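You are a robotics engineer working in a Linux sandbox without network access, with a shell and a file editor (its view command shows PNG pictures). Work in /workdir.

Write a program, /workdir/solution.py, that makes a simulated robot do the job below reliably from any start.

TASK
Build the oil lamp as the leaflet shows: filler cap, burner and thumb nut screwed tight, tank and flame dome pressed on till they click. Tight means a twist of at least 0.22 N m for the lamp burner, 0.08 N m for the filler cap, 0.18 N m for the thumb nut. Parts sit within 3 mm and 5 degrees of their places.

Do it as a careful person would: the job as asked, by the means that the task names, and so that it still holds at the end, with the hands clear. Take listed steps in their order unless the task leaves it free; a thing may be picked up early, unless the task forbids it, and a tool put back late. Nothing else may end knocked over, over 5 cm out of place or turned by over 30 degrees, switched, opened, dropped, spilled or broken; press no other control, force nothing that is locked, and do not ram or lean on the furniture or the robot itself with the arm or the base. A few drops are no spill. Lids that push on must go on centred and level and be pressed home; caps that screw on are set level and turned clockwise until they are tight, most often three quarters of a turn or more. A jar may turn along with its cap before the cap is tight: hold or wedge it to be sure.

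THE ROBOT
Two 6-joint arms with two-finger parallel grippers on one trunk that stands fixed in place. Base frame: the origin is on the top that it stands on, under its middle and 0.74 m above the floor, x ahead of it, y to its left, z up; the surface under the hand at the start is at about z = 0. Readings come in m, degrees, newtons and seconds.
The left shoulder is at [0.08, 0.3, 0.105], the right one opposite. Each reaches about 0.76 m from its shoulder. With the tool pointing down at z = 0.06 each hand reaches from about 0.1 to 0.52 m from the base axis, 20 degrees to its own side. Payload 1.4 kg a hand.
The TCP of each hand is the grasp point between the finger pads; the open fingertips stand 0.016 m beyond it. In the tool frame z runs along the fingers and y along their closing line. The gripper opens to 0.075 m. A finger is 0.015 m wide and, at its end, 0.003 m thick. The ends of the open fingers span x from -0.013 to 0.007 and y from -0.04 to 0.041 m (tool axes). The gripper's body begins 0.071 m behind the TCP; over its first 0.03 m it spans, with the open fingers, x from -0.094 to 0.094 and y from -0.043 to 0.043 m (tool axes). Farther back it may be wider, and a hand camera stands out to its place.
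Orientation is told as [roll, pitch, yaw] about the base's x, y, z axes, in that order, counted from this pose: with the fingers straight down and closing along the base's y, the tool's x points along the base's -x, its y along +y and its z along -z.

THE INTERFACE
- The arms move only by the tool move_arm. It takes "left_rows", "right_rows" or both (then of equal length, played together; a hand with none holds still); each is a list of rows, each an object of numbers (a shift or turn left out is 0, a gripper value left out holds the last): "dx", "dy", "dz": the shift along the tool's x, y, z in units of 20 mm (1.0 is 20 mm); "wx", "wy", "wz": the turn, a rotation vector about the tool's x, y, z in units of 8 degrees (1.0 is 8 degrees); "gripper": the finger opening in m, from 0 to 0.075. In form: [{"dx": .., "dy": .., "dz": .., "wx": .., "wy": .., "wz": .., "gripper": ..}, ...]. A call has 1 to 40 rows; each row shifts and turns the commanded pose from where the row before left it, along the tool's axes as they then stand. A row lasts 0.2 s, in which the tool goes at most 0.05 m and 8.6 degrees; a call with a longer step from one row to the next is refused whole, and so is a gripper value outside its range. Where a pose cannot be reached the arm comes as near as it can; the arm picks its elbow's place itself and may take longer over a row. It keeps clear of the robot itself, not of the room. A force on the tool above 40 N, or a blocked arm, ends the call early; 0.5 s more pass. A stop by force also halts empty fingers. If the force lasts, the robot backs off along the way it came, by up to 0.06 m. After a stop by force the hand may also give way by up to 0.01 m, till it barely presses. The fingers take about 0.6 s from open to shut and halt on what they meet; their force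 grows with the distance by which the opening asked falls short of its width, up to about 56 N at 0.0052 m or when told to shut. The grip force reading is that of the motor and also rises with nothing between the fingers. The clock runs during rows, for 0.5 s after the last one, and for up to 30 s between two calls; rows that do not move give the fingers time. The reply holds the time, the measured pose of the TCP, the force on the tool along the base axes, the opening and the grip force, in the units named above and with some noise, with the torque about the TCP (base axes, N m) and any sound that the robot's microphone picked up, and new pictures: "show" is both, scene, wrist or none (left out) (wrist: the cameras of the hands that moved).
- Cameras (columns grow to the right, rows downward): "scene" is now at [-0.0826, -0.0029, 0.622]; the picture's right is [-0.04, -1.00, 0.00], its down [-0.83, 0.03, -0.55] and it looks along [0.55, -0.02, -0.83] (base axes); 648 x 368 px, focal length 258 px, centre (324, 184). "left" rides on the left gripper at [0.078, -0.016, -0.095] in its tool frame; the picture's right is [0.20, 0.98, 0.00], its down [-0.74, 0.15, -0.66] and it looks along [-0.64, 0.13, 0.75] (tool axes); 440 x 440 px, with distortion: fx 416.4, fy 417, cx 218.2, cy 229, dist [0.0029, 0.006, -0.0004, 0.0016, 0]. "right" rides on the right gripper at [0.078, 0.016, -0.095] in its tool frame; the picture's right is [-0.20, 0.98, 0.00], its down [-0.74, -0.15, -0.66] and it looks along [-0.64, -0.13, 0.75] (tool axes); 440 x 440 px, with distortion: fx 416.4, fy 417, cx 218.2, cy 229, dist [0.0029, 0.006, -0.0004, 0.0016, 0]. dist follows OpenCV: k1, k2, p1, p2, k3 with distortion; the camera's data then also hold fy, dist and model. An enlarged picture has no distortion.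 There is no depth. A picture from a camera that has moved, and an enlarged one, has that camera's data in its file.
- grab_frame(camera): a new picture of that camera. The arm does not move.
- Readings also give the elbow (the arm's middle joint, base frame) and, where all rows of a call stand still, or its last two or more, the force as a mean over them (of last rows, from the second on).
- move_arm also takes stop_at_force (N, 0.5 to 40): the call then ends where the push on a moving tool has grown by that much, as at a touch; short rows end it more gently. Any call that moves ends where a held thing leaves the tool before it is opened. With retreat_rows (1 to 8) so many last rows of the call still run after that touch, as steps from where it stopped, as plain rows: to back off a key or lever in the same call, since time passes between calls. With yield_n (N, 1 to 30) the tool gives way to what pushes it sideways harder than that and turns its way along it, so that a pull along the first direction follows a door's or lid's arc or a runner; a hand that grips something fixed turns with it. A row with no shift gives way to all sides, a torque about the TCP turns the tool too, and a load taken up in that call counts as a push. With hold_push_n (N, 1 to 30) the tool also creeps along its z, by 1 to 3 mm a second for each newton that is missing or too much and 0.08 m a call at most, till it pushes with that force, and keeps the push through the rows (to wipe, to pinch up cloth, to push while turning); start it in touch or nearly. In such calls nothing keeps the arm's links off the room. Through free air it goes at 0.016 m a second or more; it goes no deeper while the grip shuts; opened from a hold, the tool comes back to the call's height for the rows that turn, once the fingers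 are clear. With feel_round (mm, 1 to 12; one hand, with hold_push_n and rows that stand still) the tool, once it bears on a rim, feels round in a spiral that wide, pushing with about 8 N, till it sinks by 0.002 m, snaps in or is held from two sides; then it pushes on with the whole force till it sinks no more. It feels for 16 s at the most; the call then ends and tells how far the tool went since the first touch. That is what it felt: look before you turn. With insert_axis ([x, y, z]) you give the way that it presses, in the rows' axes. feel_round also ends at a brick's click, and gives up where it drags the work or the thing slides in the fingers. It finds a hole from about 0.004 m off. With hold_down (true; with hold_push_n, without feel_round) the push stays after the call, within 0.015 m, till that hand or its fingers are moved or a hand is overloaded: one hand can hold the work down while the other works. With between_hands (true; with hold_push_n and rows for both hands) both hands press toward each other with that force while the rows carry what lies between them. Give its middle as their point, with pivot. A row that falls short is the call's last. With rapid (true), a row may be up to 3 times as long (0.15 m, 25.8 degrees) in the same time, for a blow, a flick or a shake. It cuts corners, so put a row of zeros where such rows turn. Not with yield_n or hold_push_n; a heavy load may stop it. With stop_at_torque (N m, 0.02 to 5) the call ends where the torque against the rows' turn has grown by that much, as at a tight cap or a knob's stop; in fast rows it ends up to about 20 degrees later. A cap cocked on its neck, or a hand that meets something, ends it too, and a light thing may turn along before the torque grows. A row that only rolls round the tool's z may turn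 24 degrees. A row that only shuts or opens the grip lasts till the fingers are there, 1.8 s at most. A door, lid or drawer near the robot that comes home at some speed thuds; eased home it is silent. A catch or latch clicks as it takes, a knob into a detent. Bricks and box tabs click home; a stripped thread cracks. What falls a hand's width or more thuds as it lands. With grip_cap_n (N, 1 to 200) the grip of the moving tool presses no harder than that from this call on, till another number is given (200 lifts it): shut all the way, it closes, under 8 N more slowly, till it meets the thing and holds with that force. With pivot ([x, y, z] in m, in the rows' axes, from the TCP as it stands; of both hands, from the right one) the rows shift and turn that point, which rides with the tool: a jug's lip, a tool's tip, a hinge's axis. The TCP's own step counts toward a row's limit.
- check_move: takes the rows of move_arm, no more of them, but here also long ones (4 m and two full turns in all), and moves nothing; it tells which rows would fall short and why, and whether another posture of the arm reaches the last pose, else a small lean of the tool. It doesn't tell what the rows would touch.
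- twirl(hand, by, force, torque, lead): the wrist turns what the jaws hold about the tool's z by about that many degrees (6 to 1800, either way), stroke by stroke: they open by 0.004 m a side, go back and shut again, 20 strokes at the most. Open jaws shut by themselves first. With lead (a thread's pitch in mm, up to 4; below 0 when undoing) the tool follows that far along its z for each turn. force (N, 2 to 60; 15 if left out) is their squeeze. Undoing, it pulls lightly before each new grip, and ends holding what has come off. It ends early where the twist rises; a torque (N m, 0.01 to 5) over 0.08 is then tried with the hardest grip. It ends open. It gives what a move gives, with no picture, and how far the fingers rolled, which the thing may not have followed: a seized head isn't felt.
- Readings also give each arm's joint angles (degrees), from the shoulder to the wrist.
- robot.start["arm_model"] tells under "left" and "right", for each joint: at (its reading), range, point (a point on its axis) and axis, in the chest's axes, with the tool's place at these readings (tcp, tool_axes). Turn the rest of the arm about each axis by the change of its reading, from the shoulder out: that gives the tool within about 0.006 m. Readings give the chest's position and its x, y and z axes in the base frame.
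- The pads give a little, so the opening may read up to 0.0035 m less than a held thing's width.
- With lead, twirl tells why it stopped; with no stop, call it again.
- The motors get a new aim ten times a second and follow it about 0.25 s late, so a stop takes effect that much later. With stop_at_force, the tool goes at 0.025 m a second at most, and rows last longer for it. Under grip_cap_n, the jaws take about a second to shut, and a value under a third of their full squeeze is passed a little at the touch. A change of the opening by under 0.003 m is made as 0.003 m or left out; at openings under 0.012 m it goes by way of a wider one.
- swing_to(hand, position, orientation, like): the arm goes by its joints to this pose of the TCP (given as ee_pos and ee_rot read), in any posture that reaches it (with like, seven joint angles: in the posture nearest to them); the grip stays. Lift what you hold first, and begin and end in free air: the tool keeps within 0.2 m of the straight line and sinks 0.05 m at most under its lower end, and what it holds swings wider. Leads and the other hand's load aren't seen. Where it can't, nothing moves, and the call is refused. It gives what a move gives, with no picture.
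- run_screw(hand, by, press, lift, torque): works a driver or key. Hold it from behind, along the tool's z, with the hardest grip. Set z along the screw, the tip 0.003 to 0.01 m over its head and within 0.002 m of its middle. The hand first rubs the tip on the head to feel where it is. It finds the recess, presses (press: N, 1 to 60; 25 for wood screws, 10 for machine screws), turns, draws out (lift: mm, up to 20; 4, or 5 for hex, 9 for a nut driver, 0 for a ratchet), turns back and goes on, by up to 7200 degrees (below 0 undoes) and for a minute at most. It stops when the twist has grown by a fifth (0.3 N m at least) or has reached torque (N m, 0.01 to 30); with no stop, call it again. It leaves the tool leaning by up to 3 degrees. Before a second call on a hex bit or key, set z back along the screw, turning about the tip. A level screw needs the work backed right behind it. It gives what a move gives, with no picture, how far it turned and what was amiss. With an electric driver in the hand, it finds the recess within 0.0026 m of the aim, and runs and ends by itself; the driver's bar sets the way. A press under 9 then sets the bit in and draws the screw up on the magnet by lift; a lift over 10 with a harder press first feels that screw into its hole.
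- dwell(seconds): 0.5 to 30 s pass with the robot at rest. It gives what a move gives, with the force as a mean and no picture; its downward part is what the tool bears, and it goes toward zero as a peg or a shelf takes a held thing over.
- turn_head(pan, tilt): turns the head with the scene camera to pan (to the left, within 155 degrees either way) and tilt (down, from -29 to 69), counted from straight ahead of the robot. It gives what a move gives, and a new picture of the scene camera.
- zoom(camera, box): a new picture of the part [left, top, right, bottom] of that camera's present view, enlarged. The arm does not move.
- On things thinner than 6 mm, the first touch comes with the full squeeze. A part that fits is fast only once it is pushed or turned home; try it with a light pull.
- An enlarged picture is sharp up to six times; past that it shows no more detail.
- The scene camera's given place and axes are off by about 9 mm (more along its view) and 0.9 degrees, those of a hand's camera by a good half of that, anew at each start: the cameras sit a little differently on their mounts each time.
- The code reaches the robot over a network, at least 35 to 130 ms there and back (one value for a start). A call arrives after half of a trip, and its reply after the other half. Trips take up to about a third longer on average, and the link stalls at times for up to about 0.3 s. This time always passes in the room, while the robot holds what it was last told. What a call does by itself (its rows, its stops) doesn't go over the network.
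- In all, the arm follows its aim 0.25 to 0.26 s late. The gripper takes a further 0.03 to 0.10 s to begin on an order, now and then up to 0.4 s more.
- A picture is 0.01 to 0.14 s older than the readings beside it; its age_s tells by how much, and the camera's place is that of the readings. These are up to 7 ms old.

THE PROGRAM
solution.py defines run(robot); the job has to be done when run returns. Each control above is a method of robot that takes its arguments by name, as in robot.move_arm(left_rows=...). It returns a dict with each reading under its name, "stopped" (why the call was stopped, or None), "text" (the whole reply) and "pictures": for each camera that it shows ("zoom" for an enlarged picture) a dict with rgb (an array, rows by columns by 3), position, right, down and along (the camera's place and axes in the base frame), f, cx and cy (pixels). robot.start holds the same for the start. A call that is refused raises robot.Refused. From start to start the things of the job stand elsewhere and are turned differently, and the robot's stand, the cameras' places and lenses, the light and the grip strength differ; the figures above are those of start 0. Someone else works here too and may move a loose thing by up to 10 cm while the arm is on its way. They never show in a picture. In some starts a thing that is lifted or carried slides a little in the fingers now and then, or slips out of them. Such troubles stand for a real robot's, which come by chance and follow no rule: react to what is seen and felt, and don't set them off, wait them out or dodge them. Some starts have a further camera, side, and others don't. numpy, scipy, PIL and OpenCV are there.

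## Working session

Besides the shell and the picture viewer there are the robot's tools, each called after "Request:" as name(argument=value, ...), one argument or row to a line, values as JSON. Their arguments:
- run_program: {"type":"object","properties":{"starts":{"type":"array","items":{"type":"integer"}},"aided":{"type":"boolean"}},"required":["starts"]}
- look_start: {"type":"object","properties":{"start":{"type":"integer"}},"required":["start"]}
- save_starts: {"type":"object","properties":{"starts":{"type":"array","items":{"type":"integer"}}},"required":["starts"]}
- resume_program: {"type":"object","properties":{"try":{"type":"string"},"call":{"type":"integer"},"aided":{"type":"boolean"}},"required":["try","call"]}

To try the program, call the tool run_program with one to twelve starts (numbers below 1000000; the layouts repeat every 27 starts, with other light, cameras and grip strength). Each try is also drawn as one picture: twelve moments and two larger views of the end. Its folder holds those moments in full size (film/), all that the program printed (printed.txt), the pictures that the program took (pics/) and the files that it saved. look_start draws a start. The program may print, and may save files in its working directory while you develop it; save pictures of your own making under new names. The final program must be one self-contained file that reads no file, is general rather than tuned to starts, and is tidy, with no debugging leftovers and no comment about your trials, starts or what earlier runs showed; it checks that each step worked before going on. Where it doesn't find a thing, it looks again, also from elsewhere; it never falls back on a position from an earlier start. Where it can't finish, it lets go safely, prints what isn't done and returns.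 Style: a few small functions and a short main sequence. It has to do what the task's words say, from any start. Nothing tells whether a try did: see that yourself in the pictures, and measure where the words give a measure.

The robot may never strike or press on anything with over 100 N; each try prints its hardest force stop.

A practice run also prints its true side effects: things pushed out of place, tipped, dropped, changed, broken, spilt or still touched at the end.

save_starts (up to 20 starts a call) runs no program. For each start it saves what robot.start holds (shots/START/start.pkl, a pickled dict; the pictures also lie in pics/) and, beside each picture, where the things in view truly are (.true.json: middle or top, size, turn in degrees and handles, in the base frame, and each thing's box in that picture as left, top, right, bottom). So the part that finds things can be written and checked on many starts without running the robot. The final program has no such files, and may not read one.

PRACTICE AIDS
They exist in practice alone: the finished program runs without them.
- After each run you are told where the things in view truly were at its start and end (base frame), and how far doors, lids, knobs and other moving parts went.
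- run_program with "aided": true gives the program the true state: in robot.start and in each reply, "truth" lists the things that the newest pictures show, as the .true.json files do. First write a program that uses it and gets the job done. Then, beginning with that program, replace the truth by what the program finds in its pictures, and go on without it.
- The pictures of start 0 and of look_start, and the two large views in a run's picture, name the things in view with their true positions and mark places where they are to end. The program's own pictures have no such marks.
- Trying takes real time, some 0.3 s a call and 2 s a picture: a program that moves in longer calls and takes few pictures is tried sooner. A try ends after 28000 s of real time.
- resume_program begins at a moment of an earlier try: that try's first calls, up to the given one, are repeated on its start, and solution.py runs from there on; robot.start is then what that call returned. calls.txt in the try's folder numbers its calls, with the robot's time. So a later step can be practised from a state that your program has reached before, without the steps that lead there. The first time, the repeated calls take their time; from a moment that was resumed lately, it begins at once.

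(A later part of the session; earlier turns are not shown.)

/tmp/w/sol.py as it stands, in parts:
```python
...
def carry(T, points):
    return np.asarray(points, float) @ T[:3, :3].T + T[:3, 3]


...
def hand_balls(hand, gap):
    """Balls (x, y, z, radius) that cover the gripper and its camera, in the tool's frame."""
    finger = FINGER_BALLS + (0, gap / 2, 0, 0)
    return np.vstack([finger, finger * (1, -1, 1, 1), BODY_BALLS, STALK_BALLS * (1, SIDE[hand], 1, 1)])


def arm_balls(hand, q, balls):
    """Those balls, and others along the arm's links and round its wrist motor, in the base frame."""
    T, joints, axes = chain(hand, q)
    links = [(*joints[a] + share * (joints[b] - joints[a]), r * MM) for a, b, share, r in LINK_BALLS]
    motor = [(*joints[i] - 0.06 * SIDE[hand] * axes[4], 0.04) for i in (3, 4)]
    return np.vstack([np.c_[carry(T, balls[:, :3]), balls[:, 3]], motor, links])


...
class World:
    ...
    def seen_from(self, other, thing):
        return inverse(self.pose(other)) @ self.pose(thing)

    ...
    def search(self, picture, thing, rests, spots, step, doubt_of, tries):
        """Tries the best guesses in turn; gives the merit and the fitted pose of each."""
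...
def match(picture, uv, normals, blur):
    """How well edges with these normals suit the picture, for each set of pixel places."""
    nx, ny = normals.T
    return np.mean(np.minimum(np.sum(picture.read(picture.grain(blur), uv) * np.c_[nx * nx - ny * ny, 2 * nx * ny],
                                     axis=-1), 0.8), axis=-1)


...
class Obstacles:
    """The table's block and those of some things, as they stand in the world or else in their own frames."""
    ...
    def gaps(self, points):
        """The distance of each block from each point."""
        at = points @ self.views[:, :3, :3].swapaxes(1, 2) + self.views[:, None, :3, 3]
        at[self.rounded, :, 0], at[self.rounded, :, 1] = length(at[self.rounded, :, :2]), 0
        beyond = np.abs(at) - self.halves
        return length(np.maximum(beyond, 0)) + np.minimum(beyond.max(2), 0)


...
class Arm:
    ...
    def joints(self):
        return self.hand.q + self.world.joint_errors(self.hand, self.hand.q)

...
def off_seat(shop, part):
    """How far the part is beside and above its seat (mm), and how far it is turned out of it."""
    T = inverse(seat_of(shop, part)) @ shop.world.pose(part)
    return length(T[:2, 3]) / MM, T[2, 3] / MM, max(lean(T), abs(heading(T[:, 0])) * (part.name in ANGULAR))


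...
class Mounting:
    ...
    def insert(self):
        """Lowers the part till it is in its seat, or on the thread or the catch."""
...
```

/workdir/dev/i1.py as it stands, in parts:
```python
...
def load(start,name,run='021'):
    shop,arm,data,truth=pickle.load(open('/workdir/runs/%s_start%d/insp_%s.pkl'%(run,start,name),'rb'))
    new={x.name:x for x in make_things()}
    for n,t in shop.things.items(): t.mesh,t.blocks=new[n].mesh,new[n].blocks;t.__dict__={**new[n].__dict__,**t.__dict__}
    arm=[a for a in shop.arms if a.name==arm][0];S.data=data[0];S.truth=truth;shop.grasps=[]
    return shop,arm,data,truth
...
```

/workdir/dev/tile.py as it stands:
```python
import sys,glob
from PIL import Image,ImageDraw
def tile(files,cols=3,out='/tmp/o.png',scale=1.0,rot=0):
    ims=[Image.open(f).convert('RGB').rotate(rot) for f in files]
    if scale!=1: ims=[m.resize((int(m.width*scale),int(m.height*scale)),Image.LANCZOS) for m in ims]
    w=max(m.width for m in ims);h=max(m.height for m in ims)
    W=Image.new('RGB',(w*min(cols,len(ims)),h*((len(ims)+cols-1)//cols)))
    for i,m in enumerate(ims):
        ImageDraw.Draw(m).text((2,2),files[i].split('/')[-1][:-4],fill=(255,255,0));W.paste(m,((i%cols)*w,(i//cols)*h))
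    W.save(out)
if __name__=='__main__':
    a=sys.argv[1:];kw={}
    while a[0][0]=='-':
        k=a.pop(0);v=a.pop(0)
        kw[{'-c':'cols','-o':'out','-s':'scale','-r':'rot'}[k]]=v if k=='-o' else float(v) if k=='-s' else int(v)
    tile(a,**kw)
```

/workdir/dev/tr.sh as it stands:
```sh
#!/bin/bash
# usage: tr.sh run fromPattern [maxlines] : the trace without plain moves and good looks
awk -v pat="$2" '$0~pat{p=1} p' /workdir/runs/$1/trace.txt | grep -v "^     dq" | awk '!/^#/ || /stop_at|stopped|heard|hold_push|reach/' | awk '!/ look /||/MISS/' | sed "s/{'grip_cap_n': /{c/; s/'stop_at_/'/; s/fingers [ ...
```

View /tmp/w/t.jpg

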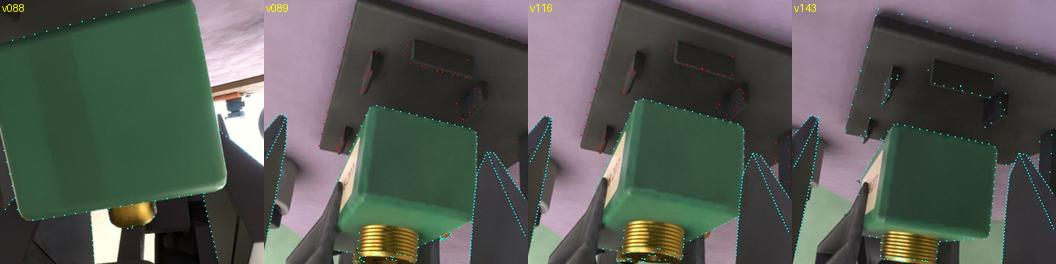

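```bash
cd /workdir/runs/024_start3; awk '/^#328/{p=1} /^#352/{p=0} p' trace.txt | cut -c1-330 | sed 's/ M \[[^]]*\]//'; python3 ../../dev/tile.py -c 4 -s 0.6 -o /tmp/w/t.jpg v326.jpg v327.jpg v337.jpg v348.jpg; cd ../024_start7; grep -B14 -A3 "off its thread" trace.txt | cut -c1-250 | sed 's/ M \[[^]]*\]//'
```

```text
#328 t625  L n7 {'stop_at_force': 8} p [178.5  48.2  94.8] F [-0.8  0.8 -1.1] g43.0/29 | stopped in row 4: 
  < push 18.0 8 rel [-1.8 -0.6  9.8] lean 0.8 yaw 43.5 sd [0.27, 0.4, 0.22]
#329 t643  L n2 {'hold_push_n': 10, 'feel_round': 3, 'insert_axis': [0.255, -0.015, 0.967]} p [178.5  52.1  83.3] F [ 1.4 -3.6  7.3] g43.5/31 the left tool went since the first touch: [0.0003, -0.0003, -0.0062] | 
#330 t644  L n1  p [178.2  51.8  83.6] F [ 3.2 -6.7 -1.8] g43.5/31 
#331 t648  R n18  p [ 372.1 -240.2  352.7] F [-0.1  0.3 -1.1] g36.5/0 
#332 t650  R n11  p [ 341.6 -297.6  511.5] F [ 0.2 -0.4 -1.2] g36.5/0 
#333 t657  L n19 {'stop_at_torque': 0.33} p [179.7  50.5  82.8] F [ 3.8 -5.4 18.2] g42.2/30 
#334 t658  L n1  p [180.3  51.2  82.1] F [ 4.7 -8.4 23.2] g42.4/30 
  < stroke (4.0, 0.33) (False, 63) level 0.24 off 0.0 0.6 0.0 true z 90.0 yaw 23
#335 t659  L n1 {'grip_cap_n': 200} p [178.9  56.9  79.8] F [ 2.4 -4.9 16. ] g56.7/2 
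#336 t664  L n26  p [142.6  73.1  82.7] F [-5.8  0.2  3.3] g56.7/1 
  #337 look L: fingers 0.81/0.2, tank 0.77/1.9, burner 0.69/4.5, cap 0.83/1.2, washer 0.66/0.1 
#338 t666  L n4  p [180.4  48.7  87.5] F [-4.9  1.6 -3.4] g56.3/0 
#339 t667  L n3  p [179.6  47.9  88.1] F [-5.5  5.2 -3.8] g56.1/0 
#340 t668  L n3  p [179.2  47.3  89.2] F [-3.1  5.8 -2.7] g56.1/0 
#341 t670  L n3  p [179.2  48.2  90.7] F [-5.3  5.5 -2.4] g56.1/0 
#342 t671  L n3  p [177.1  47.3  91.5] F [-4.7  8.8  1. ] g55.9/0 
#343 t672  L n1 {'grip_cap_n': 30} p [178.1  42.7  91.2] F [-2.9  3.7  2. ] g43.3/27 
  < regrip () None level 4.95 off 0.2 4.9 0.3 true z 91.0 yaw 173
#344 t679  L n28 {'stop_at_torque': 0.33} p [182.9  45.1  90.2] F [-4.   4.8 -0.5] g42.8/30 
#345 t680  L n1  p [182.5  44.9  90.3] F [-2.8  4.  -0.2] g42.8/29 
  < stroke (6.0, 0.33) (False, 155) level 4.09 off 0.2 4.9 0.3 true z 90.0 yaw 21
#346 t681  L n1 {'grip_cap_n': 200} p [188.6  40.5  90.3] F [-1.2  1.9 -1.9] g55.9/0 
#347 t686  L n26  p [214.3   8.1  98.5] F [ 8.3 -2.6  2.3] g55.4/0 
  #348 look L: fingers 0.77/0.1, dome 0.80/6.0, chimney 0.59/0.7 MISS tank burner
!! burner: the burner is off its thread
> recover (real 741s)
#349 t688  L n1  p [214.3   8.2  98.5] F [ 8.3 -2.8  2. ] g55.4/0 
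#350 t688  L n1 {'grip_cap_n': 200} p [214.5   6.3  99.2] F [ 7.2 -2.8  3.5] g70.1/0 
#351 t691  L n6 {'stop_at_force': 15} p [176.5  36.5 127.7] F [ 0.3 -0.1 -1.2] g70.6/0 
  #289 look L: fingers 0.75/0.0, tank 0.80/0.7, burner 0.73/0.4, stand 0.55/0.4, rack 0.73/0.6, cap 0.74/0.2, washer 0.80/0.0 
#290 t538  L n3  p [249.3 105.4  91.7] F [-2.5  0.8 -0.9] g56.2/0 
#291 t539  L n3  p [249.2 105.5  92.2] F [-2.1  1.3 -1.2] g56.2/0 
#292 t540  L n3  p [249.6 105.6  92.3] F [-1.8  1.5 -1.2] g56.2/0 
#293 t542  L n3  p [248.8 105.6  92.3] F [-3.4  2.5  0.5] g56.2/0 
#294 t543  L n3  p [248.1 106.2  92.4] F [-4.1  2.2  0.9] g55.9/0 
#295 t544  L n1 {'grip_cap_n': 30} p [249.6 103.7  92.5] F [-1.3  0.7  0.8] g43.3/26 
  < regrip () None level 4.24 off 0.1 4.2 0.1 true z 90.0 yaw 13
#296 t551  L n28 {'stop_at_torque': 0.33} p [255.5 108.4  90.6] F [-2.6  0.3  0.2] g43.3/26 
#297 t552  L n1  p [255.6 108.4  90.6] F [-4.4  1.6  0.9] g43.3/26 
  < stroke (6.0, 0.33) (False, 155) level 3.37 off 0.1 4.2 0.1 true z 89.0 yaw -142
#298 t552  L n1 {'grip_cap_n': 200} p [257.8 108.5  90.9] F [-1.2  0.6 -0.7] g56.2/0 
#299 t558  L n26  p [254.1 100.2  92. ] F [-1.2  1.4 -1.1] g56.2/0 
  #300 look L: fingers 0.80/0.0, rack 0.42/0.6 MISS tank burner
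!! burner: the burner is off its thread
> recover (real 557s)
#301 t559  L n1  p [254.1 100.2  92.1] F [-1.2  1.3 -0.7] g56.2/0 
#302 t560  L n1 {'grip_cap_n': 200} p [253.9  99.9  92.2] F [ 0.   0.1 -0.5] g71.0/0 
```

View /tmp/w/t.jpg

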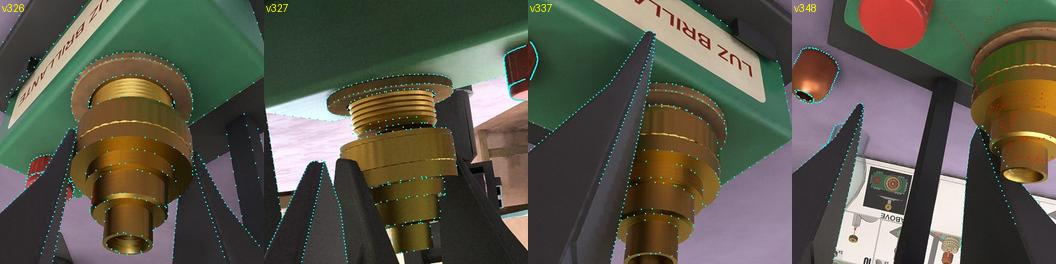

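```bash
cd /workdir/runs/024_start7; awk '/< push/&&c++>=3{p=1} /^#290/{p=0} p' trace.txt | grep -A40 -m1 "^#27[0-9]" | tail -32| cut -c1-230 | sed 's/ sd .*//; s/fingers [0-9./]*, //'; python3 ../../dev/tile.py -c 4 -s 0.6 -o /tmp/w/t.jpg $(ls v2[6-9]*.jpg | tail -3) v300.jpg
```

```text
#278 t512  L n1  p [253.5 108.2  88. ] F [-2.8  0.8 -0.2] M [-0.29, -0.11, 0.07] g42.9/27 
  < stroke (6.0, 0.33) (False, 72) level 4.34 off 0.0 4.7 0.0 true z 90.0 yaw 166
#279 t512  L n1 {'grip_cap_n': 200} p [253.7 111.5  87.5] F [-1.1  1.1 -0.3] M [-0.03, 0.0, 0.0] g55.9/0 
#280 t518  L n26  p [248.  106.8  91.5] F [ 0.5  0.1 -0.1] M [-0.04, 0.01, 0.0] g55.9/0 
  #281 look L: tank 0.85/0.4, burner 0.74/0.8, stand 0.53/0.2, rack 0.52/1.0, cap 0.71/0.1, washer 0.72/0.1 
#282 t520  L n3  p [247.1 104.7  92.4] F [-0.3  1.1 -0.9] M [-0.04, 0.03, -0.03] g55.9/0 
#283 t521  L n3  p [248.7 103.8  93.3] F [-1.3  1.3 -0.4] M [-0.09, -0.14, 0.0] g55.9/0 
#284 t522  L n1 {'grip_cap_n': 30} p [249.  103.8  93.5] F [-0.5  0.7 -0.1] M [-0.09, 0.02, -0.01] g42.5/27 
  < regrip () None level 4.96 off 0.2 5.0 0.3 true z 90.0 yaw 166
#285 t529  L n28 {'stop_at_torque': 0.33} p [254.9 108.6  91.9] F [-1.   0.2  2.6] M [0.3, 0.27, 0.01] g42.2/27 
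#286 t530  L n1  p [255.4 109.   92. ] F [-1.5  1.1  0.1] M [-0.01, 0.0, 0.08] g42.2/27 
  < stroke (6.0, 0.33) (False, 156) level 4.09 off 0.2 5.0 0.3 true z 90.0 yaw 13
#287 t531  L n1 {'grip_cap_n': 200} p [255.4 109.4  91.6] F [ 0.7 -0.5  0.2] M [0.0, 0.01, 0.03] g56.2/0 
#288 t536  L n26  p [248.2 103.   92. ] F [-2.3  1.2 -0.3] M [-0.01, -0.11, -0.07] g56.2/0 
  #289 look L: tank 0.80/0.7, burner 0.73/0.4, stand 0.55/0.4, rack 0.73/0.6, cap 0.74/0.2, washer 0.80/0.0 
  < push 99.3 8 rel [-0.4  0.9 -0. ] lean 0.2 yaw 11.1
#450 t835  L n1  p [241.1 103.  131.8] F [-2.1 -0.2 -2.2] M [-0.01, 0.01, 0.01] g7.4/38 
> let_go left burner (real 899s)
#451 t836  L n1 {'grip_cap_n': 200} p [241. 103. 132.] F [-0.2 -0.2 -0.7] M [0.03, 0.03, -0.01] g21.5/0 
#452 t838  L n6  p [229.1 114.7 162.3] F [-0.1  0.4 -1.2] M [-0.03, -0.01, -0.02] g21.5/0 
  #453 look L: burner 0.64/0.6, wick 0.73/0.5, stand 0.72/0.3, tank 0.88/0.2, cap 0.79/0.2, dome 0.70/0.9 
  #454 look R: burner 0.54/0.4, wick 0.59/0.4, stand 0.60/0.4, tank 0.79/0.2, rack 0.57/0.1, cap 0.76/0.1, collar 0.71/0.3, reflector 0.48/0.1 
  < finish rel [-1.   0.9 -0.2] lean 0.4 yaw 11.2
== built wick True t838 real 905 cpu 117
#455 t843  R n17  p [ 371.3 -208.1  409.8] F [-0.7 -0.2 -1.2] M [0.0, -0.02, 0.02] g15.2/0 
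#456 t845  R n10  p [ 338.5 -295.8  528.6] F [-0.1  0.6 -1.2] M [-0.01, 0.07, 0.02] g15.2/0 
#457 t849  L n17  p [154.8 179.4 112.2] F [ 0.2 -0.8  0.7] M [-0.05, -0.02, 0.02] g21.5/0 
  #458 bearings left camera True stand 0.62/0.3, tank 0.58/0.2, rack 0.42/0.1, washer 0.52/0.3, burner 0.55/0.1, collar 0.63/0.1, reflector 0.72/0.2
> mount collar (real 918s)
> take collar left w58 f18 t15 a0 (real 920s)
#459 t856  L n1 {'grip_cap_n': 200} p [154.8 179.8 112. ] F [-0.5 -0.  -0.1] M [-0.04, -0.01, 0.06] g75.1/0 
#460 t861  L n20  p [253.4 213.5 140.9] F [-0.7  0.  -0.9] M [0.0, -0.03, -0.02] g75.1/0 
```

View /tmp/w/t.jpg

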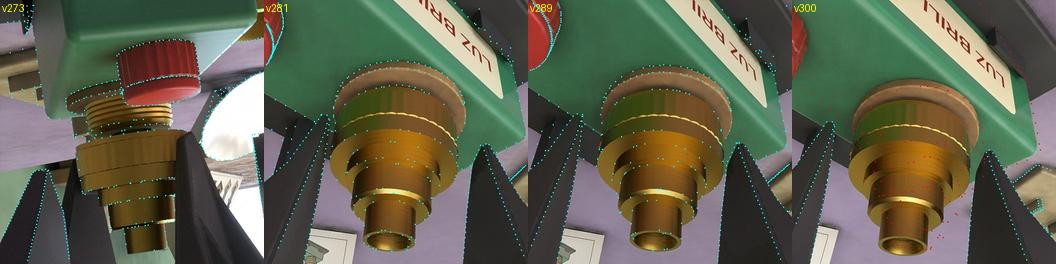

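```bash
cd /tmp/w; cat > t4.py <<'E'
import sys; sys.path.insert(0,'/workdir/dev')
from har import *
for f in ('024_start7/trouble300','024_start3/trouble348'):
    shop,tr=pickle.load(open('/workdir/runs/%s.pkl'%f,'rb'));L=shop.arms[0];w=shop.world;st=shop.things['stand']
    X=w.seen_from(L.hand,st);print(f,'q',L.hand.q,'gap',L.gap)
    for z in (100,130,150,170,190,211): print('  post z',z,carry(X,np.array([-16,61,z])*MM)*1e3)
    B=arm_balls('left',L.joints(),hand_balls('left',L.gap));G=Obstacles(w,[st]).gaps(B[:,:3])[3:]-B[:,3];H=hand_balls('left',L.gap)
    for k in np.argsort(G.min(0))[:4]: print('   ',k,'%.1f'%(G[:,k].min()*1e3),H[k]*1e3 if k<len(H) else '')
E
OMP_NUM_THREADS=1 python3 t4.py
```

```text
024_start7/trouble300 q [ 45.3  -3.7 114.8  57.6 101.9  58.7] gap 0.0562
  post z 100 [-70.6 -56.2   8.5]
  post z 130 [-78.7 -56.6 -20.4]
  post z 150 [-84.2 -56.9 -39.6]
  post z 170 [-89.6 -57.1 -58.9]
  post z 190 [-95.  -57.4 -78.1]
  post z 211 [-100.6  -57.6  -98.4]
    41 -1.4 [-84.  -42.1 -59.   12. ]
    42 14.7 [-72. -24. -92.  23.]
    40 15.8 [-58.  -42.1 -59.   12. ]
    37 22.9 [-46.  -39.1 -41.   10. ]
024_start3/trouble348 q [ 64.    1.3 109.5  50.8 106.   56.4] gap 0.0554
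  post z 100 [-29.3 -21.1  20.2]
  post z 130 [-42.6 -24.6  -6.5]
  post z 150 [-51.5 -26.9 -24.2]
  post z 170 [-60.3 -29.3 -42. ]
  post z 190 [-69.2 -31.6 -59.8]
  post z 211 [-78.6 -34.  -78.4]
    42 -8.5 [-72. -24. -92.  23.]
    40 -1.7 [-58.  -41.7 -59.   12. ]
    41 0.5 [-84.  -41.7 -59.   12. ]
    37 1.4 [-46.  -38.7 -41.   10. ]
```

```bash
cd /workdir/runs; for s in 8 9 10; do echo "-- $s"; grep -m1 -B9 "held thing left" 024_start$s/trace.txt | cut -c1-200 | sed 's/ M \[[^]]*\]//; s/fingers [0-9./]*, //' | grep -v "look"; grep -m1 "take washer" 024_start$s/trace.txt;  done; for s in 3 7; do echo "-- $s"; grep -B4 "held thing left" 024_start$s/trace.txt | head -5 | cut -c1-200 | sed 's/ M \[[^]]*\]//; s/fingers [0-9./]*, //' ; done; grep -c "held thing left" 02[0-4]_start*/trace.txt | grep -v ":0"
```

```text
-- 8
#223 t424  L n4 {'stop_at_force': 15} p [404.5 242.6  36. ] F [-0.6  0.2  0.4] g69.6/0 
#224 t425  L n3  p [407.2 240.4  31.6] F [-2.4  0.5 -0.2] g69.6/0 
#225 t426  L n3  p [408.3 241.7  33.2] F [ 1.3 -0.4 -0.1] g69.6/0 
#226 t427  L n3  p [408.2 241.9  33. ] F [ 2.5 -0.3 -0. ] g69.6/0 
#227 t428  L n3  p [408.1 242.   33.4] F [ 2.2 -0.3 -0.3] g69.6/0 
#228 t430  L n3  p [407.4 242.4  34.1] F [ 3.  -0.7  0.5] g69.6/0 
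#229 t432  L n1 {'grip_cap_n': 15} p [407.5 243.2  34. ] F [ 0.3 -0.1 -0.4] g47.5/11 
#230 t433  L n5  p [404.9 243.6  53.3] F [ 0.5  0.1 -1. ] g47.5/10 
#232 t436  L n23  p [384.2 197.6  77.2] F [ 1.8  0.2 -0.6] g33.6/0 stopped in row 7: the held thing left the tool
> take washer left w50 f21 t15 a0 (real 444s)
-- 9
#237 t459  L n3  p [400.8 130.   54.5] F [-0.5  0.   0.5] g69.8/0 
#238 t461  L n4 {'stop_at_force': 15} p [401.6 126.1  37.9] F [-0.3  0.2  1. ] g69.8/0 
#239 t462  L n3  p [402.6 128.3  34.7] F [-1.5  0.5  0. ] g69.8/0 
#240 t463  L n3  p [402.3 126.9  35.4] F [-1.6  0.9 -0.3] g69.8/0 
#241 t465  L n1 {'grip_cap_n': 15} p [402.4 126.9  35.6] F [-0.1  0.3 -0.1] g47.8/10 
#242 t467  L n5  p [400.6 126.7  54.4] F [ 0.3  0.1 -1.3] g47.8/10 
#244 t473  L n26  p [254.6 -38.7 220.8] F [-0.   0.1  0.5] g47.4/14 
#245 t476  L n8  p [231.5  21.8 118.2] F [-0.3  0.3 -0.1] g29.8/0 stopped in row 8: the held thing left the tool
> take washer left w50 f21 t10 a0 (real 443s)
-- 10
#228 t443  L n5  p [587.  229.8  52.6] F [-2.   0.4 -0.1] g69.6/0 
#230 t444  L n3  p [590.2 234.4  46.2] F [-0.5  0.2  0.7] g69.6/0 
#231 t446  L n4 {'stop_at_force': 15} p [595.9 240.3  30.1] F [-3.9  0.3 -0.3] g69.6/0 
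#232 t447  L n3  p [597.4 239.3  28.6] F [-0.9  0.1  1.1] g69.6/0 
#233 t448  L n3  p [598.1 239.6  28.1] F [-0.8  0.2  0.7] g69.6/0 
#234 t451  L n1 {'grip_cap_n': 15} p [599.  239.9  27.8] F [-2.5  0.3  0.2] g47.5/11 
#235 t452  L n5  p [597.9 240.8  43.3] F [-0.9  0.1 -1.1] g47.5/11 
#237 t458  L n34  p [445.9  62.9 153.7] F [ 0.7 -0.9  0.3] g18.8/0 stopped in row 17: the held thing left the tool
> take washer left w50 f3 t30 a0 (real 443s)
-- 3
#436 t884  R n3  p [196.1  30.8  89.3] F [ 0.1 -0.4  1.1] g66.6/0 
#437 t886  R n1 {'grip_cap_n': 30} p [195.9  31.   89.2] F [-0.2 -0.8  1.2] g42.8/28 
#438 t888  R n5  p [190.   21.5 100.1] F [ -0.7  -2.8 -17.6] g42.2/30 
  #439 look R: burner 0.58/2.6, rack 0.54/5.5, washer 0.40/0.5, wick 0.67/1.8, reflector 0.58/0.4 
#440 t891  R n7  p [202.6  42.8 134.1] F [-0.1 -0.1 -0.8] g0.0/40 | stopped in row 6: the held thing left the tool
-- 7
#334 t617  R n3  p [254.7 118.3  95.1] F [-0.6 -1.9 -0.8] g65.5/0 
#335 t618  R n1 {'grip_cap_n': 30} p [254.3 118.5  94.9] F [-0.6 -0.6  0.2] g42.5/27 
#336 t620  R n5  p [249.6 111.6 104.6] F [ -1.5  -4.1 -16.7] g42.2/28 
  #337 look R: burner 0.66/2.2, rack 0.41/3.5, wick 0.72/0.7, collar 0.62/0.2, reflector 0.72/0.7 
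#338 t624  R n7  p [246.9 126.4 141.8] F [ 0.7 -0.2 -0.5] g0.0/43 stopped in row 6: the held thing left the tool
020_start0/trace.txt:2
024_start10/trace.txt:2
024_start3/trace.txt:2
024_start7/trace.txt:2
024_start8/trace.txt:2
024_start9/trace.txt:3
```

```bash
cd /workdir/runs; cat > /tmp/w/sl.py <<'E'
import re,sys,glob
for d in sys.argv[1:]:
    held=None;o=[]
    for l in open(d+'/trace.txt'):
        m=re.match(r'> take (\w+) (\w+)',l)
        if m: part,arm=m[1],m[2][0].upper();held=None;pend=True
        if re.match(r'#\d+ t\d+ +[LR] n1 \{.grip_cap',l) and 'pend' in dir() and pend and int(re.search(r'g[-\d.]+/(-?\d+)',l)[1])>5: held=part;pend=False;o.append('| '+part+':')
        if l.startswith(('> let_go','  < stroke','!!')): held=None
        m=re.match(r'  #(\d+) look '+(arm if held else 'X')+r':.*?\b'+str(held)+r' ([\d.]+)/([\d.]+)',l)
        if m and float(m[3])>1.5: o.append('%s@%s'%(m[3],m[1]))
    print(d,*o)
E
python3 /tmp/w/sl.py 023_start{0,1,4} 024_start{7,8,9,10}; ../dev/tr.sh 024_start10 "built burner" 70 190 | sed 's/ M \[[^]]*\]//' | grep -v "bearings\|look" | cut -c1-170 | head -50
```

```text
023_start0 | chimney: 2.9@56 8.7@59 | stand: | tank: 5.2@105 | cap: | washer: | burner: | wick: | collar: | dome: | reflector: | reflector: | reflector: | reflector: | reflector: | reflector: | reflector: | reflector: | reflector: | reflector: | reflector: | reflector:
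023_start1 | stand: | tank: | cap: | washer: | burner: | wick: | collar: | dome: 3.3@515 2.2@533 | reflector: 3.6@589 | nut: | chimney: 2.1@806 1.6@809 2.6@820
023_start4 | stand: | stand: | tank: | cap: | washer: 1.7@232 | burner: | wick: 2.0@396 | wick: | wick: | wick: | collar: | dome: | reflector:
024_start7 | stand: | tank: | tank: 4.0@109 | cap: 1.7@146 | washer: | burner: 1.7@260 | burner: 2.2@337 | burner: | wick: | collar: | dome: 1.8@510 | reflector:
024_start8 | stand: | tank: 6.0@96 | cap: | washer: | washer: | burner: | burner: | wick: | wick: | wick: | wick: | wick: | wick: 3.6@653 6.4@656 | collar: | dome: 1.9@760 | reflector: 2.7@815 | reflector: | nut: 2.2@886 1.6@909 | chimney: 4.9@1090 3.3@1099 1.9@1112 4.9@1119
024_start9 | dome: | stand: | tank: | cap: | washer: | washer: | burner: 3.6@416 | wick: | collar: 2.5@588 | dome: | reflector: 2.9@704 2.5@707 3.8@710 | nut: | chimney:
024_start10 | chimney: 2.3@69 1.9@72 | stand: | tank: 1.7@114 | cap: 2.2@153 4.9@161 | washer: | washer: | burner: 1.7@393 1.9@396 | wick: | wick: 1.6@677 | collar: 3.0@725 | dome: 1.8@780 3.9@783 | reflector: | reflector: | nut: | chimney: 1.6@1120 | chimney: 3.2@1471 9.4@1485 2.2@1492 4.1@1499 12.1@1510 10.1@1522
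== built burner True t855 real 1001 cpu 130
> mount wick (real 1010s)
> take wick left w9 f0 t40 a0 (real 1010s)
#480 t875 L n4 {'force': 15} F [-4.2 -0.1 -1.2] g31.4/0 
 < watch rel [ -1.9 -2.2 115.7] lean 0.5 yaw 30.2
#496 t903 L n3 {'force': 12} F [ 1.6 -1.2 1.1] g7.9/20 
 < watch rel [ -0.6 -1.2 106.1] lean 0.4 yaw 30.5
#499 t905 L n3 {'force': 12} F [ 1.3 -0.5 0.8] g7.9/20 
 < watch rel [ 0.3 0. 96.8] lean 0.0 yaw 30.6
#502 t907 L n27 {'force': 8} F [-2.1 1. -1.3] g7.9/21 stopped in row 5: 
 < push 98.8 8 rel [10. 7.4 93.4] lean 2.9 yaw 30.2
#503 t925 L n2 {'hold_push_n': 10, 'feel_round': 3, 'insert_axis': [0.68, -0.005, 0.733]} F [-0.7 -1.4 8.6] g7.9/21 the left tool went since the first touch: [0.0001, 0.0
#505 t927 L n5 {'force': 12} F [-0.7 -0.7 4.1] g7.9/20 
 < watch rel [-5.4 -2.4 93.8] lean 1.6 yaw 31.4
 < watch rel [-5.2 -4.3 94. ] lean 3.8 yaw 31.7
 < watch rel [ 0.8 -1.4 96.1] lean 1.2 yaw 31.9
#525 t946 L n27 {'force': 8} F [-1.8 1.1 -2.6] g7.9/21 stopped in row 5: 
 < push 99.0 8 rel [10.3 7.5 93. ] lean 2.7 yaw 31.4
#526 t963 L n2 {'hold_push_n': 10, 'feel_round': 3, 'insert_axis': [0.681, 0.007, 0.733]} F [-0.6 -1.6 8.5] g7.9/22 the left tool went since the first touch: [0.001, -
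#528 t966 L n4 {'force': 12} F [-0.8 -1.1 3.2] g7.9/20 
 < watch rel [-8.2 -3.5 93.7] lean 2.0 yaw 33.5
 < watch rel [-2.6 -1.6 94.8] lean 2.9 yaw 32.6
 < watch rel [ 0.3 -1.1 96.5] lean 0.2 yaw 32.7
#545 t981 L n27 {'force': 8} F [-1.5 1.6 -1.5] g7.9/20 stopped in row 4: 
 < push 98.2 8 rel [ 5.6 2.9 94.5] lean 1.4 yaw 32.3
#546 t998 L n2 {'hold_push_n': 10, 'feel_round': 3, 'insert_axis': [0.662, 0.004, 0.749]} F [-0.6 -1.1 8.5] g7.9/22 the left tool went since the first touch: [-0.0005, 
#548 t1001 L n4 {'force': 12} F [-0.7 -1. 2.2] g7.9/21 
 < watch rel [-3.8 -1.9 94. ] lean 1.4 yaw 34.0
 < watch rel [-4.4 -5.5 94.1] lean 2.8 yaw 34.5
 < watch rel [-0.2 -0.6 95.7] lean 1.0 yaw 34.7
#564 t1015 L n27 {'force': 8} F [-1.4 0.6 -1.9] g7.9/22 stopped in row 5: 
 < push 97.7 8 rel [ 6.9 5.8 93.8] lean 1.5 yaw 34.3
#565 t1027 L n2 {'hold_push_n': 10, 'feel_round': 3, 'insert_axis': [0.663, -0.006, 0.749]} F [-0.9 0.8 1.7] g7.9/21 the left tool went since the first touch: [-0.0057, 
#567 t1030 L n6 {'force': 14} F [-1. 3.9 14.3] g7.9/22 stopped in row 6: 
 < push 13.9 14 rel [ 2. -19.4 3.9] lean 5.0 yaw 35.3
#568 t1047 L n2 {'hold_push_n': 10, 'feel_round': 3, 'insert_axis': [0.594, 0.064, 0.802]} F [-1.3 1.7 8.6] g7.9/21 the left tool went since the first touch: [0.0001, 
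#570 t1049 L n4 {'force': 14} F [-1.1 0.3 11.4] g7.9/21 
 < push 5.0 14 rel [ 4.6 -17.1 2.2] lean 4.8 yaw 34.1
#571 t1066 L n2 {'hold_push_n': 10, 'feel_round': 3, 'insert_axis': [0.638, 0.09, 0.765]} F [-1.4 2.3 9.2] g7.9/20 the left tool went since the first touch: [0.0, -0.00
!! wick: the wick does not go in
> recover (real 1322s)
#574 t1071 L n8 {'force': 15} F [-1.4 1.3 -1.6] g7.9/21 
#577 t1075 R n7 {'force': 15} F [-1.5 0.4 -1.2] g74.6/0 
 survey leaflet [446,-199,135]; stand [5,9,-1]; rack [636,297,48]; wick [25,12,13] L49; collar [9,4,0]; dome [8,5,-1]; nut [-1,6,0]; chimney [-7,13,0]; reflector [-5,17,-
> mount wick (real 1366s)
 < watch rel [-22.2 -9.1 101.5] lean 1.4 yaw 29.0
#600 t1115 L n5 {'force': 12} F [-1.5 1.4 -1.7] g7.9/21 
 < watch rel [30.4 9.3 99. ] lean 11.3 yaw 36.2
 < watch rel [14.7 9.1 98.5] lean 9.3 yaw 37.9
!! wick: the wick has shifted in the grip
```

```bash
cd /workdir/runs/024_start10; awk '/^#499/{p=1} /^#510/{p=0} p' trace.txt | cut -c1-260 | sed 's/ M \[[^]]*\]//; s/fingers [0-9./]*, //'; python3 ../../dev/tile.py -c 4 -s 0.6 -o /tmp/w/t.jpg v500.jpg v501.jpg v506.jpg v507.jpg v523.jpg v524.jpg v529.jpg v530.jpg
```

```text
#499 t905  L n3 {'stop_at_force': 12} p [257.1   2.3 229.4] F [ 1.3 -0.5  0.8] g7.9/20 
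  #500 look L: wick 0.83/0.1, dome 0.96/1.2 MISS burner
  #501 look R: burner 0.70/0.1, wick 0.84/0.4, chimney 0.69/0.1 
  < watch rel [ 0.3  0.  96.8] lean 0.0 yaw 30.6 sd [0.69, 0.39, 0.17]
#502 t907  L n27 {'stop_at_force': 8} p [257.6  -4.1 225.9] F [-2.1  1.  -1.3] g7.9/21 stopped in row 5: 
  < push 98.8 8 rel [10.   7.4 93.4] lean 2.9 yaw 30.2 sd [0.79, 0.62, 0.42]
#503 t925  L n2 {'hold_push_n': 10, 'feel_round': 3, 'insert_axis': [0.68, -0.005, 0.733]} p [259.9  -1.8 221.8] F [-0.7 -1.4  8.6] g7.9/21 the left tool went since the first touch: [0.0001, 0.0013, -0.0014]
#504 t925  L n1  p [260.2  -2.5 222.4] F [-1.3 -1.6  5.8] g7.9/21 
#505 t927  L n5 {'stop_at_force': 12} p [257.9   6.3 223.4] F [-0.7 -0.7  4.1] g7.9/20 
  #506 look L: wick 0.88/0.1, dome 0.84/4.7 MISS burner
  #507 look R: burner 0.71/0.7, wick 0.82/0.9, chimney 0.70/1.3 
  < watch rel [-5.4 -2.4 93.8] lean 1.6 yaw 31.4 sd [0.73, 0.42, 0.19]
#508 t929  L n3  p [256.3   6.7 224.6] F [ 1.8 -1.8  4.7] g7.9/21 
#509 t930  L n3  p [255.8   4.9 224.5] F [-0.5  1.1  1.3] g7.9/21 Traceback (most recent call last):
  File "/workdir/runs/024_start10/../../dev/tile.py", line 16, in <module>
    tile(a,**kw)
    ~~~~^^^^^^^^
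  File "/workdir/runs/024_start10/../../dev/tile.py", line 4, in tile
    ims=[Image.open(f).convert('RGB').rotate(rot) for f in files]
         ~~~~~~~~~~^^^
    fp = builtins.open(filename, "rb")
FileNotFoundError: [Errno 2] No such file or directory: 'v523.jpg'
```

View /tmp/w/t.jpg

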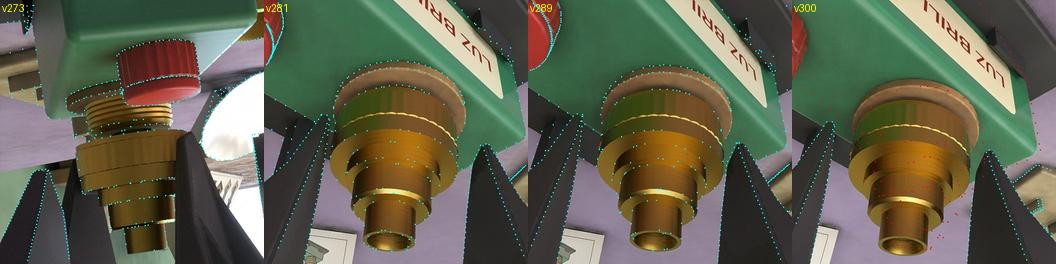

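```bash
cd /workdir/runs/024_start10; python3 ../../dev/tile.py -c 4 -s 0.7 -o /tmp/w/t.jpg v500.jpg v501.jpg v506.jpg v507.jpg
```

```text
(no output)
```

View /tmp/w/t.jpg

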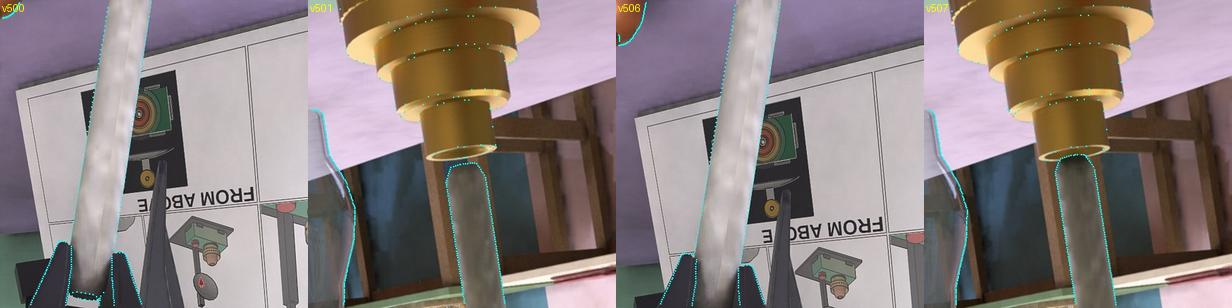

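```bash
cd /workdir/runs/024_start10; ../../dev/tr.sh 024_start10 "built nut" 24 200 | sed 's/ M \[[^]]*\]//' ; ls v11[23]* v114* | tr '\n' ' '
```

```text
== built nut True t2008 real 2465 cpu 267
 #1105 bearings left camera False chimney 0.56/0.8
> mount chimney (real 2470s)
> take chimney left w40 f17 t40 a0 (real 2471s)
#1112 t2027 L n4 {'force': 15} F [-0.3 0.5 0.9] g61.4/0 
 #1126 look L: chimney 0.56/0.8, nut 0.61/0.2, reflector 0.55/0.1 MISS collar
 < watch rel [-2.3 0.4 64.2] lean 0.4 yaw -0.8
#1128 t2056 L n4 {'force': 12} F [ 1.1 -1.4 0.6] g40.6/29 
 #1129 look L: chimney 0.56/0.5, nut 0.65/1.4, reflector 0.51/0.2 MISS collar
 < watch rel [-3.2 2. 50.2] lean 0.6 yaw -1.7
 #1132 look L: chimney 0.51/0.8, nut 0.62/0.7, reflector 0.50/0.1 MISS collar
 < watch rel [ 0.5 -0.4 51.3] lean 0.4 yaw -1.5
#1134 t2061 L n6 {'force': 12} F [ 1.1 -1.2 0.2] g40.6/29 
 #1135 look L: chimney 0.64/0.5, nut 0.61/1.3, reflector 0.46/0.3 MISS collar
 < watch rel [ 0.9 0.2 20.2] lean 0.8 yaw -1.0
#1137 t2065 L n8 {'force': 8} F [ 0.8 -0.6 3.3] g40.6/28 
 < push 22.2 8 rel [ 0.4 -6.1 1.6] lean 1.9 yaw -1.1
> let_go left collar (real 2521s)
 #1141 look L: chimney 0.55/2.6, nut 0.67/1.0, reflector 0.55/0.1 MISS collar
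!! chimney: the chimney is not in its place
> recover (real 2525s)
#1145 t2073 L n6 {'force': 15} F [ 0.3 -0.8 -0.8] g66.7/0 
#1148 t2078 R n6 {'force': 15} F [-1.6 0.7 -1.1] g74.6/0 
 #1161 bearings scene True stand 0.60/0.2, tank 0.76/0.1, rack 0.63/0.1, cap 0.68/0.1, washer 0.55/0.1, wick 0.57/0.1, collar 0.49/0.1, dome 0.48/0.0, nut 0.73/0.2, chimney 0.58/0.4, reflector 0.40/0.
v1120.jpg v1123.jpg v1126.jpg v1127.jpg v1129.jpg v1130.jpg v1132.jpg v1133.jpg v1135.jpg v1136.jpg v114.jpg v1141.jpg v1142.jpg 
```

```bash
cd /workdir/runs/024_start10; python3 ../../dev/tile.py -c 4 -s 0.7 -o /tmp/w/t.jpg v1133.jpg v1136.jpg v1141.jpg v1142.jpg; grep "#114[0-2]\|#113[6-9]" trace.txt | cut -c1-200; ../../dev/tr.sh 024_start10 "^  #1161" 24 200 | sed 's/ M \[[^]]*\]//' | grep -v "^#"; python3 - <<'E'
import pickle,sys
sys.path.insert(0,'/workdir/dev')
from har import *
shop,tr=pickle.load(open('trouble1142.pkl','rb'))
for k in ('glass chimney','chimney collar','flame dome','lamp burner'): print(k,tr[k]['centre'],tr[k].get('tilt'))
print(off_seat(shop,shop.things['chimney']))
E
```

```text
  #1136 look R: fingers 0.82/0.0, collar 0.59/0.1, chimney 0.71/1.0, tank 0.80/0.2, cap 0.66/0.1, washer 0.65/0.1, burner 0.72/0.1, dome 0.76/0.1 
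#1137 t2065  L n8 {'stop_at_force': 8} p [258.3   9.4 238. ] F [ 0.8 -0.6  3.3] M [0.13, 0.05, -0.01] g40.6/28 
#1138 t2065  L n1  p [258.7   9.  238.2] F [ 0.2 -0.6  2.3] M [0.18, 0.05, 0.03] g40.6/29 
#1139 t2066  L n1 {'grip_cap_n': 200} p [259.    7.5 239.1] F [ 0.1 -0.1  0.4] M [0.04, -0.02, 0.0] g51.8/0 
#1140 t2068  L n6  p [256.2  29.2 263.8] F [-0.4 -0.4 -1.3] M [0.0, -0.04, 0.08] g51.8/0 
  #1141 look L: fingers 0.75/0.1, chimney 0.55/2.6, nut 0.67/1.0, reflector 0.55/0.1 MISS collar
  #1142 look R: fingers 0.71/0.0, collar 0.45/0.4, chimney 0.47/2.2, stand 0.86/0.3, tank 0.72/0.2, cap 0.65/0.1, washer 0.54/0.1, burner 0.69/0.1, dome 0.60/0.1 
 #1161 bearings scene True stand 0.60/0.2, tank 0.76/0.1, rack 0.63/0.1, cap 0.68/0.1, washer 0.55/0.1, wick 0.57/0.1, collar 0.49/0.1, dome 0.48/0.0, nut 0.73/0.2, chimney 0.58/0.4, reflector 0.40/0.
 survey leaflet [446,-197,135]; stand [5,7,-1]; rack [636,298,48]; chimney [4,7,2]
 #1164 bearings left camera True stand 0.67/0.1, tank 0.73/0.1, cap 0.68/0.1, collar 0.57/0.1, dome 0.58/0.0, nut 0.56/0.2, chimney 0.59/0.1, reflector 0.53/0.2
 find chimney True 4.5s
 #1164 review gone [] chimney [108,-37,-86]
> mount chimney (real 2559s)
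> take chimney right w40 f19 t-45 a0 (real 2560s)
 #1170 look R: stand 0.62/1.3, cap 0.55/1.2, nut 0.51/1.1 MISS chimney
 find chimney False 5.4s
!! chimney: the chimney is not where it was
> recover (real 2577s)
 #1188 bearings scene True stand 0.64/0.2, tank 0.79/0.1, rack 0.63/0.1, cap 0.68/0.1, washer 0.57/0.1, wick 0.59/0.1, collar 0.49/0.0, dome 0.48/0.0, nut 0.73/0.2, reflector 0.41/0.0
 find chimney True 15.1s
 survey leaflet [446,-198,135]; stand [5,7,-1]; rack [636,298,48]; chimney [68,14,-77] L3
 #1190 bearings left camera True stand 0.75/0.1, tank 0.86/0.0, cap 0.61/0.1, washer 0.64/0.0, dome 0.56/0.0, nut 0.40/0.2, reflector 0.46/0.1
 find chimney False 4.5s
 #1190 review gone ['chimney'] chimney ?
 #1201 bearings scene True stand 0.66/0.1, tank 0.77/0.2, rack 0.63/0.1, cap 0.69/0.1, washer 0.55/0.1, wick 0.58/0.1, collar 0.50/0.0, dome 0.49/0.0, nut 0.75/0.2, chimney 0.27/1.9, reflector 0.41/0.
 survey leaflet [446,-198,135]; stand [5,7,-1]; rack [636,298,48]; chimney [57,12,-81] L8
> mount chimney (real 2654s)
> take chimney left w40 f20 t50 a0 (real 2655s)
 #1204 look L: nut 0.72/2.2, reflector 0.47/0.3 MISS chimney
 find chimney True 1.7s
glass chimney [0.263, 0.002, 0.166] 0
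chimney collar [0.262, 0.003, 0.092] 0
flame dome [0.263, 0.002, 0.108] 0
lamp burner [0.263, 0.002, 0.086] 0
(np.float64(4.489372308986914), np.float64(-0.22308158278357137), np.float64(0.4995099001843003))
```

View /tmp/w/t.jpg

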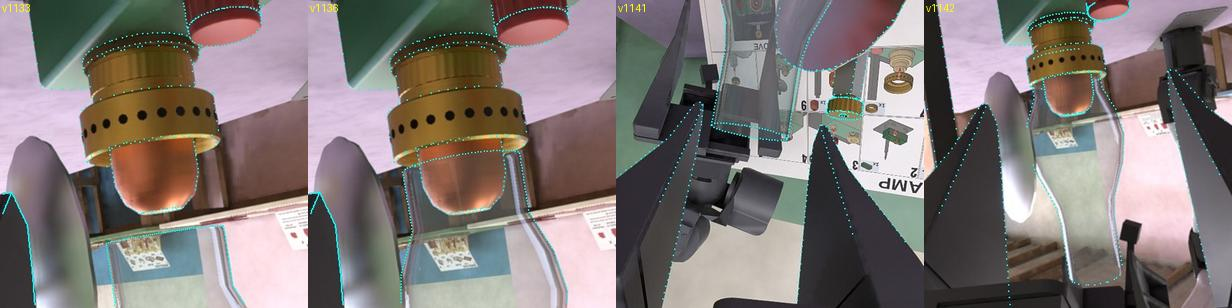

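```bash
cd /workdir/runs/024_start8; ../../dev/tr.sh 024_start8 "built washer" 70 200 | sed 's/ M \[[^]]*\]//' | awk '/built burner/{exit} 1' | grep -v "bearings\|survey\|< watch\|^#.*'force': 12" | cut -c1-150; ../../dev/tr.sh 024_start8 "built burner" 200 200 | grep -B3 -m1 "wick is not in its place" | cut -c1-150
```

```text
== built washer True t513 real 559 cpu 93
> mount burner (real 570s)
> take burner right w44 f0 t15 a0 (real 572s)
#299 t544 R n4 {'force': 15} F [-0.1 -0.6 0.6] g65.4/0 
#334 t594 R n7 {'force': 8} F [-0.6 -1.1 -1.5] g42.2/31 stopped in row 4: 
 < push 17.1 8 rel [ 2.2 -1.4 11.7] lean 0.2 yaw 168.5
#335 t611 R n2 {'hold_push_n': 10, 'feel_round': 3, 'insert_axis': [0.255, -0.019, 0.967]} F [-1.1 0.9 7.9] g42.6/32 the right tool went since the fir
#339 t626 R n24 {'torque': 0.33} F [0.2 1.2 8. ] g42.2/32 
 < stroke (4.0, 0.33) (False, 89) level 0.31 off 0.0 0.8 0.0 true z 90.0 yaw -33
 < regrip () None level 5.48 off 0.5 5.5 0.5 true z 90.0 yaw -10
#350 t648 R n28 {'torque': 0.33} F [-0.6 -3.3 -0.1] g43.2/26 
 < stroke (6.0, 0.33) (False, 155) level 4.62 off 0.5 5.5 0.5 true z 90.0 yaw -166
 < regrip () None level 4.64 off 0.6 4.6 0.7 true z 90.0 yaw -166
#356 t663 R n28 {'torque': 0.33} F [ 0.1 -1.5 -0.8] g42.2/26 
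 < stroke (6.0, 0.33) (False, 156) level 3.77 off 0.6 4.6 0.7 true z 89.0 yaw 37
 < regrip () None level 3.94 off 0.7 3.9 0.6 true z 89.0 yaw 37
#363 t680 R n28 {'torque': 0.33} F [ 0.8 -2.6 3. ] g43.0/31 
 < stroke (6.0, 0.33) (False, 156) level 3.07 off 0.7 3.9 0.6 true z 88.0 yaw -118
 < regrip () None level 3.30 off 0.3 3.3 0.3 true z 88.0 yaw -118
#370 t697 R n28 {'torque': 0.33} F [-0.3 -2. -0.1] g43.2/26 
 < stroke (6.0, 0.33) (False, 156) level 2.44 off 0.3 3.3 0.3 true z 88.0 yaw 86
 < regrip () None level 2.86 off 0.8 2.9 0.5 true z 88.0 yaw 86
#376 t713 R n28 {'torque': 0.33} F [-1.6 -3.6 0. ] g42.2/26 
 < stroke (6.0, 0.33) (False, 156) level 1.99 off 0.8 2.9 0.5 true z 87.0 yaw -70
 < regrip () None level 2.23 off 0.8 2.2 0.5 true z 87.0 yaw -70
#383 t730 R n28 {'torque': 0.33} F [-0.4 -1.6 3.7] g42.2/29 
 < stroke (6.0, 0.33) (False, 155) level 1.36 off 0.8 2.2 0.5 true z 86.0 yaw 139
 < regrip () None level 1.52 off 0.7 1.5 0.5 true z 86.0 yaw 139
#392 t749 R n40 {'torque': 0.33} F [0.4 0.4 0. ] g42.2/29 stopped in row 26: the torque grew by the amount asked
 < stroke (4.0, 0.33) (True, 96) level 0.99 off 0.7 1.5 0.5 true z 86.0 yaw 48
!! burner: the burner does not get tight
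> recover (real 890s)
#398 t756 R n6 {'force': 15} F [-0. 0.1 -1.1] g57.3/0 
 find burner False 2.9s
 #413 review gone ['burner'] burner ?
> mount burner (real 962s)
> take burner right w44 f13 t15 a0 (real 965s)
#433 t817 R n4 {'force': 15} F [ 0.2 -0.5 1.1] g66.2/0 
#437 t822 R n32 {'torque': 0.33} F [-0.3 0.1 1. ] g42.2/28 stopped in row 4: the torque grew by the amount asked
 < stroke (4.0, 0.33) (True, 11) level 0.26 off 0.0 0.3 0.0 true z 86.0 yaw 46
#439 t825 R n40 {'torque': 0.33} F [0.6 0.1 0.3] g42.2/28 stopped in row 4: the torque grew by the amount asked
 < stroke (2.0, 0.33) (True, 2) level 0.25 off 0.0 0.3 0.0 true z 86.0 yaw 45
> let_go right tank (real 998s)
 < finish rel [-0.2 -0.1 0.3] lean 0.5 yaw -0.2
#479 t908 L n4 {'force': 14} F [-2.9 2.1 13.2] M [0.03, -0.01, 0.01] g7.7/24 
 < push 4.7 14 rel [4.9 9.7 1.9] lean 4.6 yaw 75.8
> let_go left burner (real 1110s)
!! wick: the wick is not in its place
```

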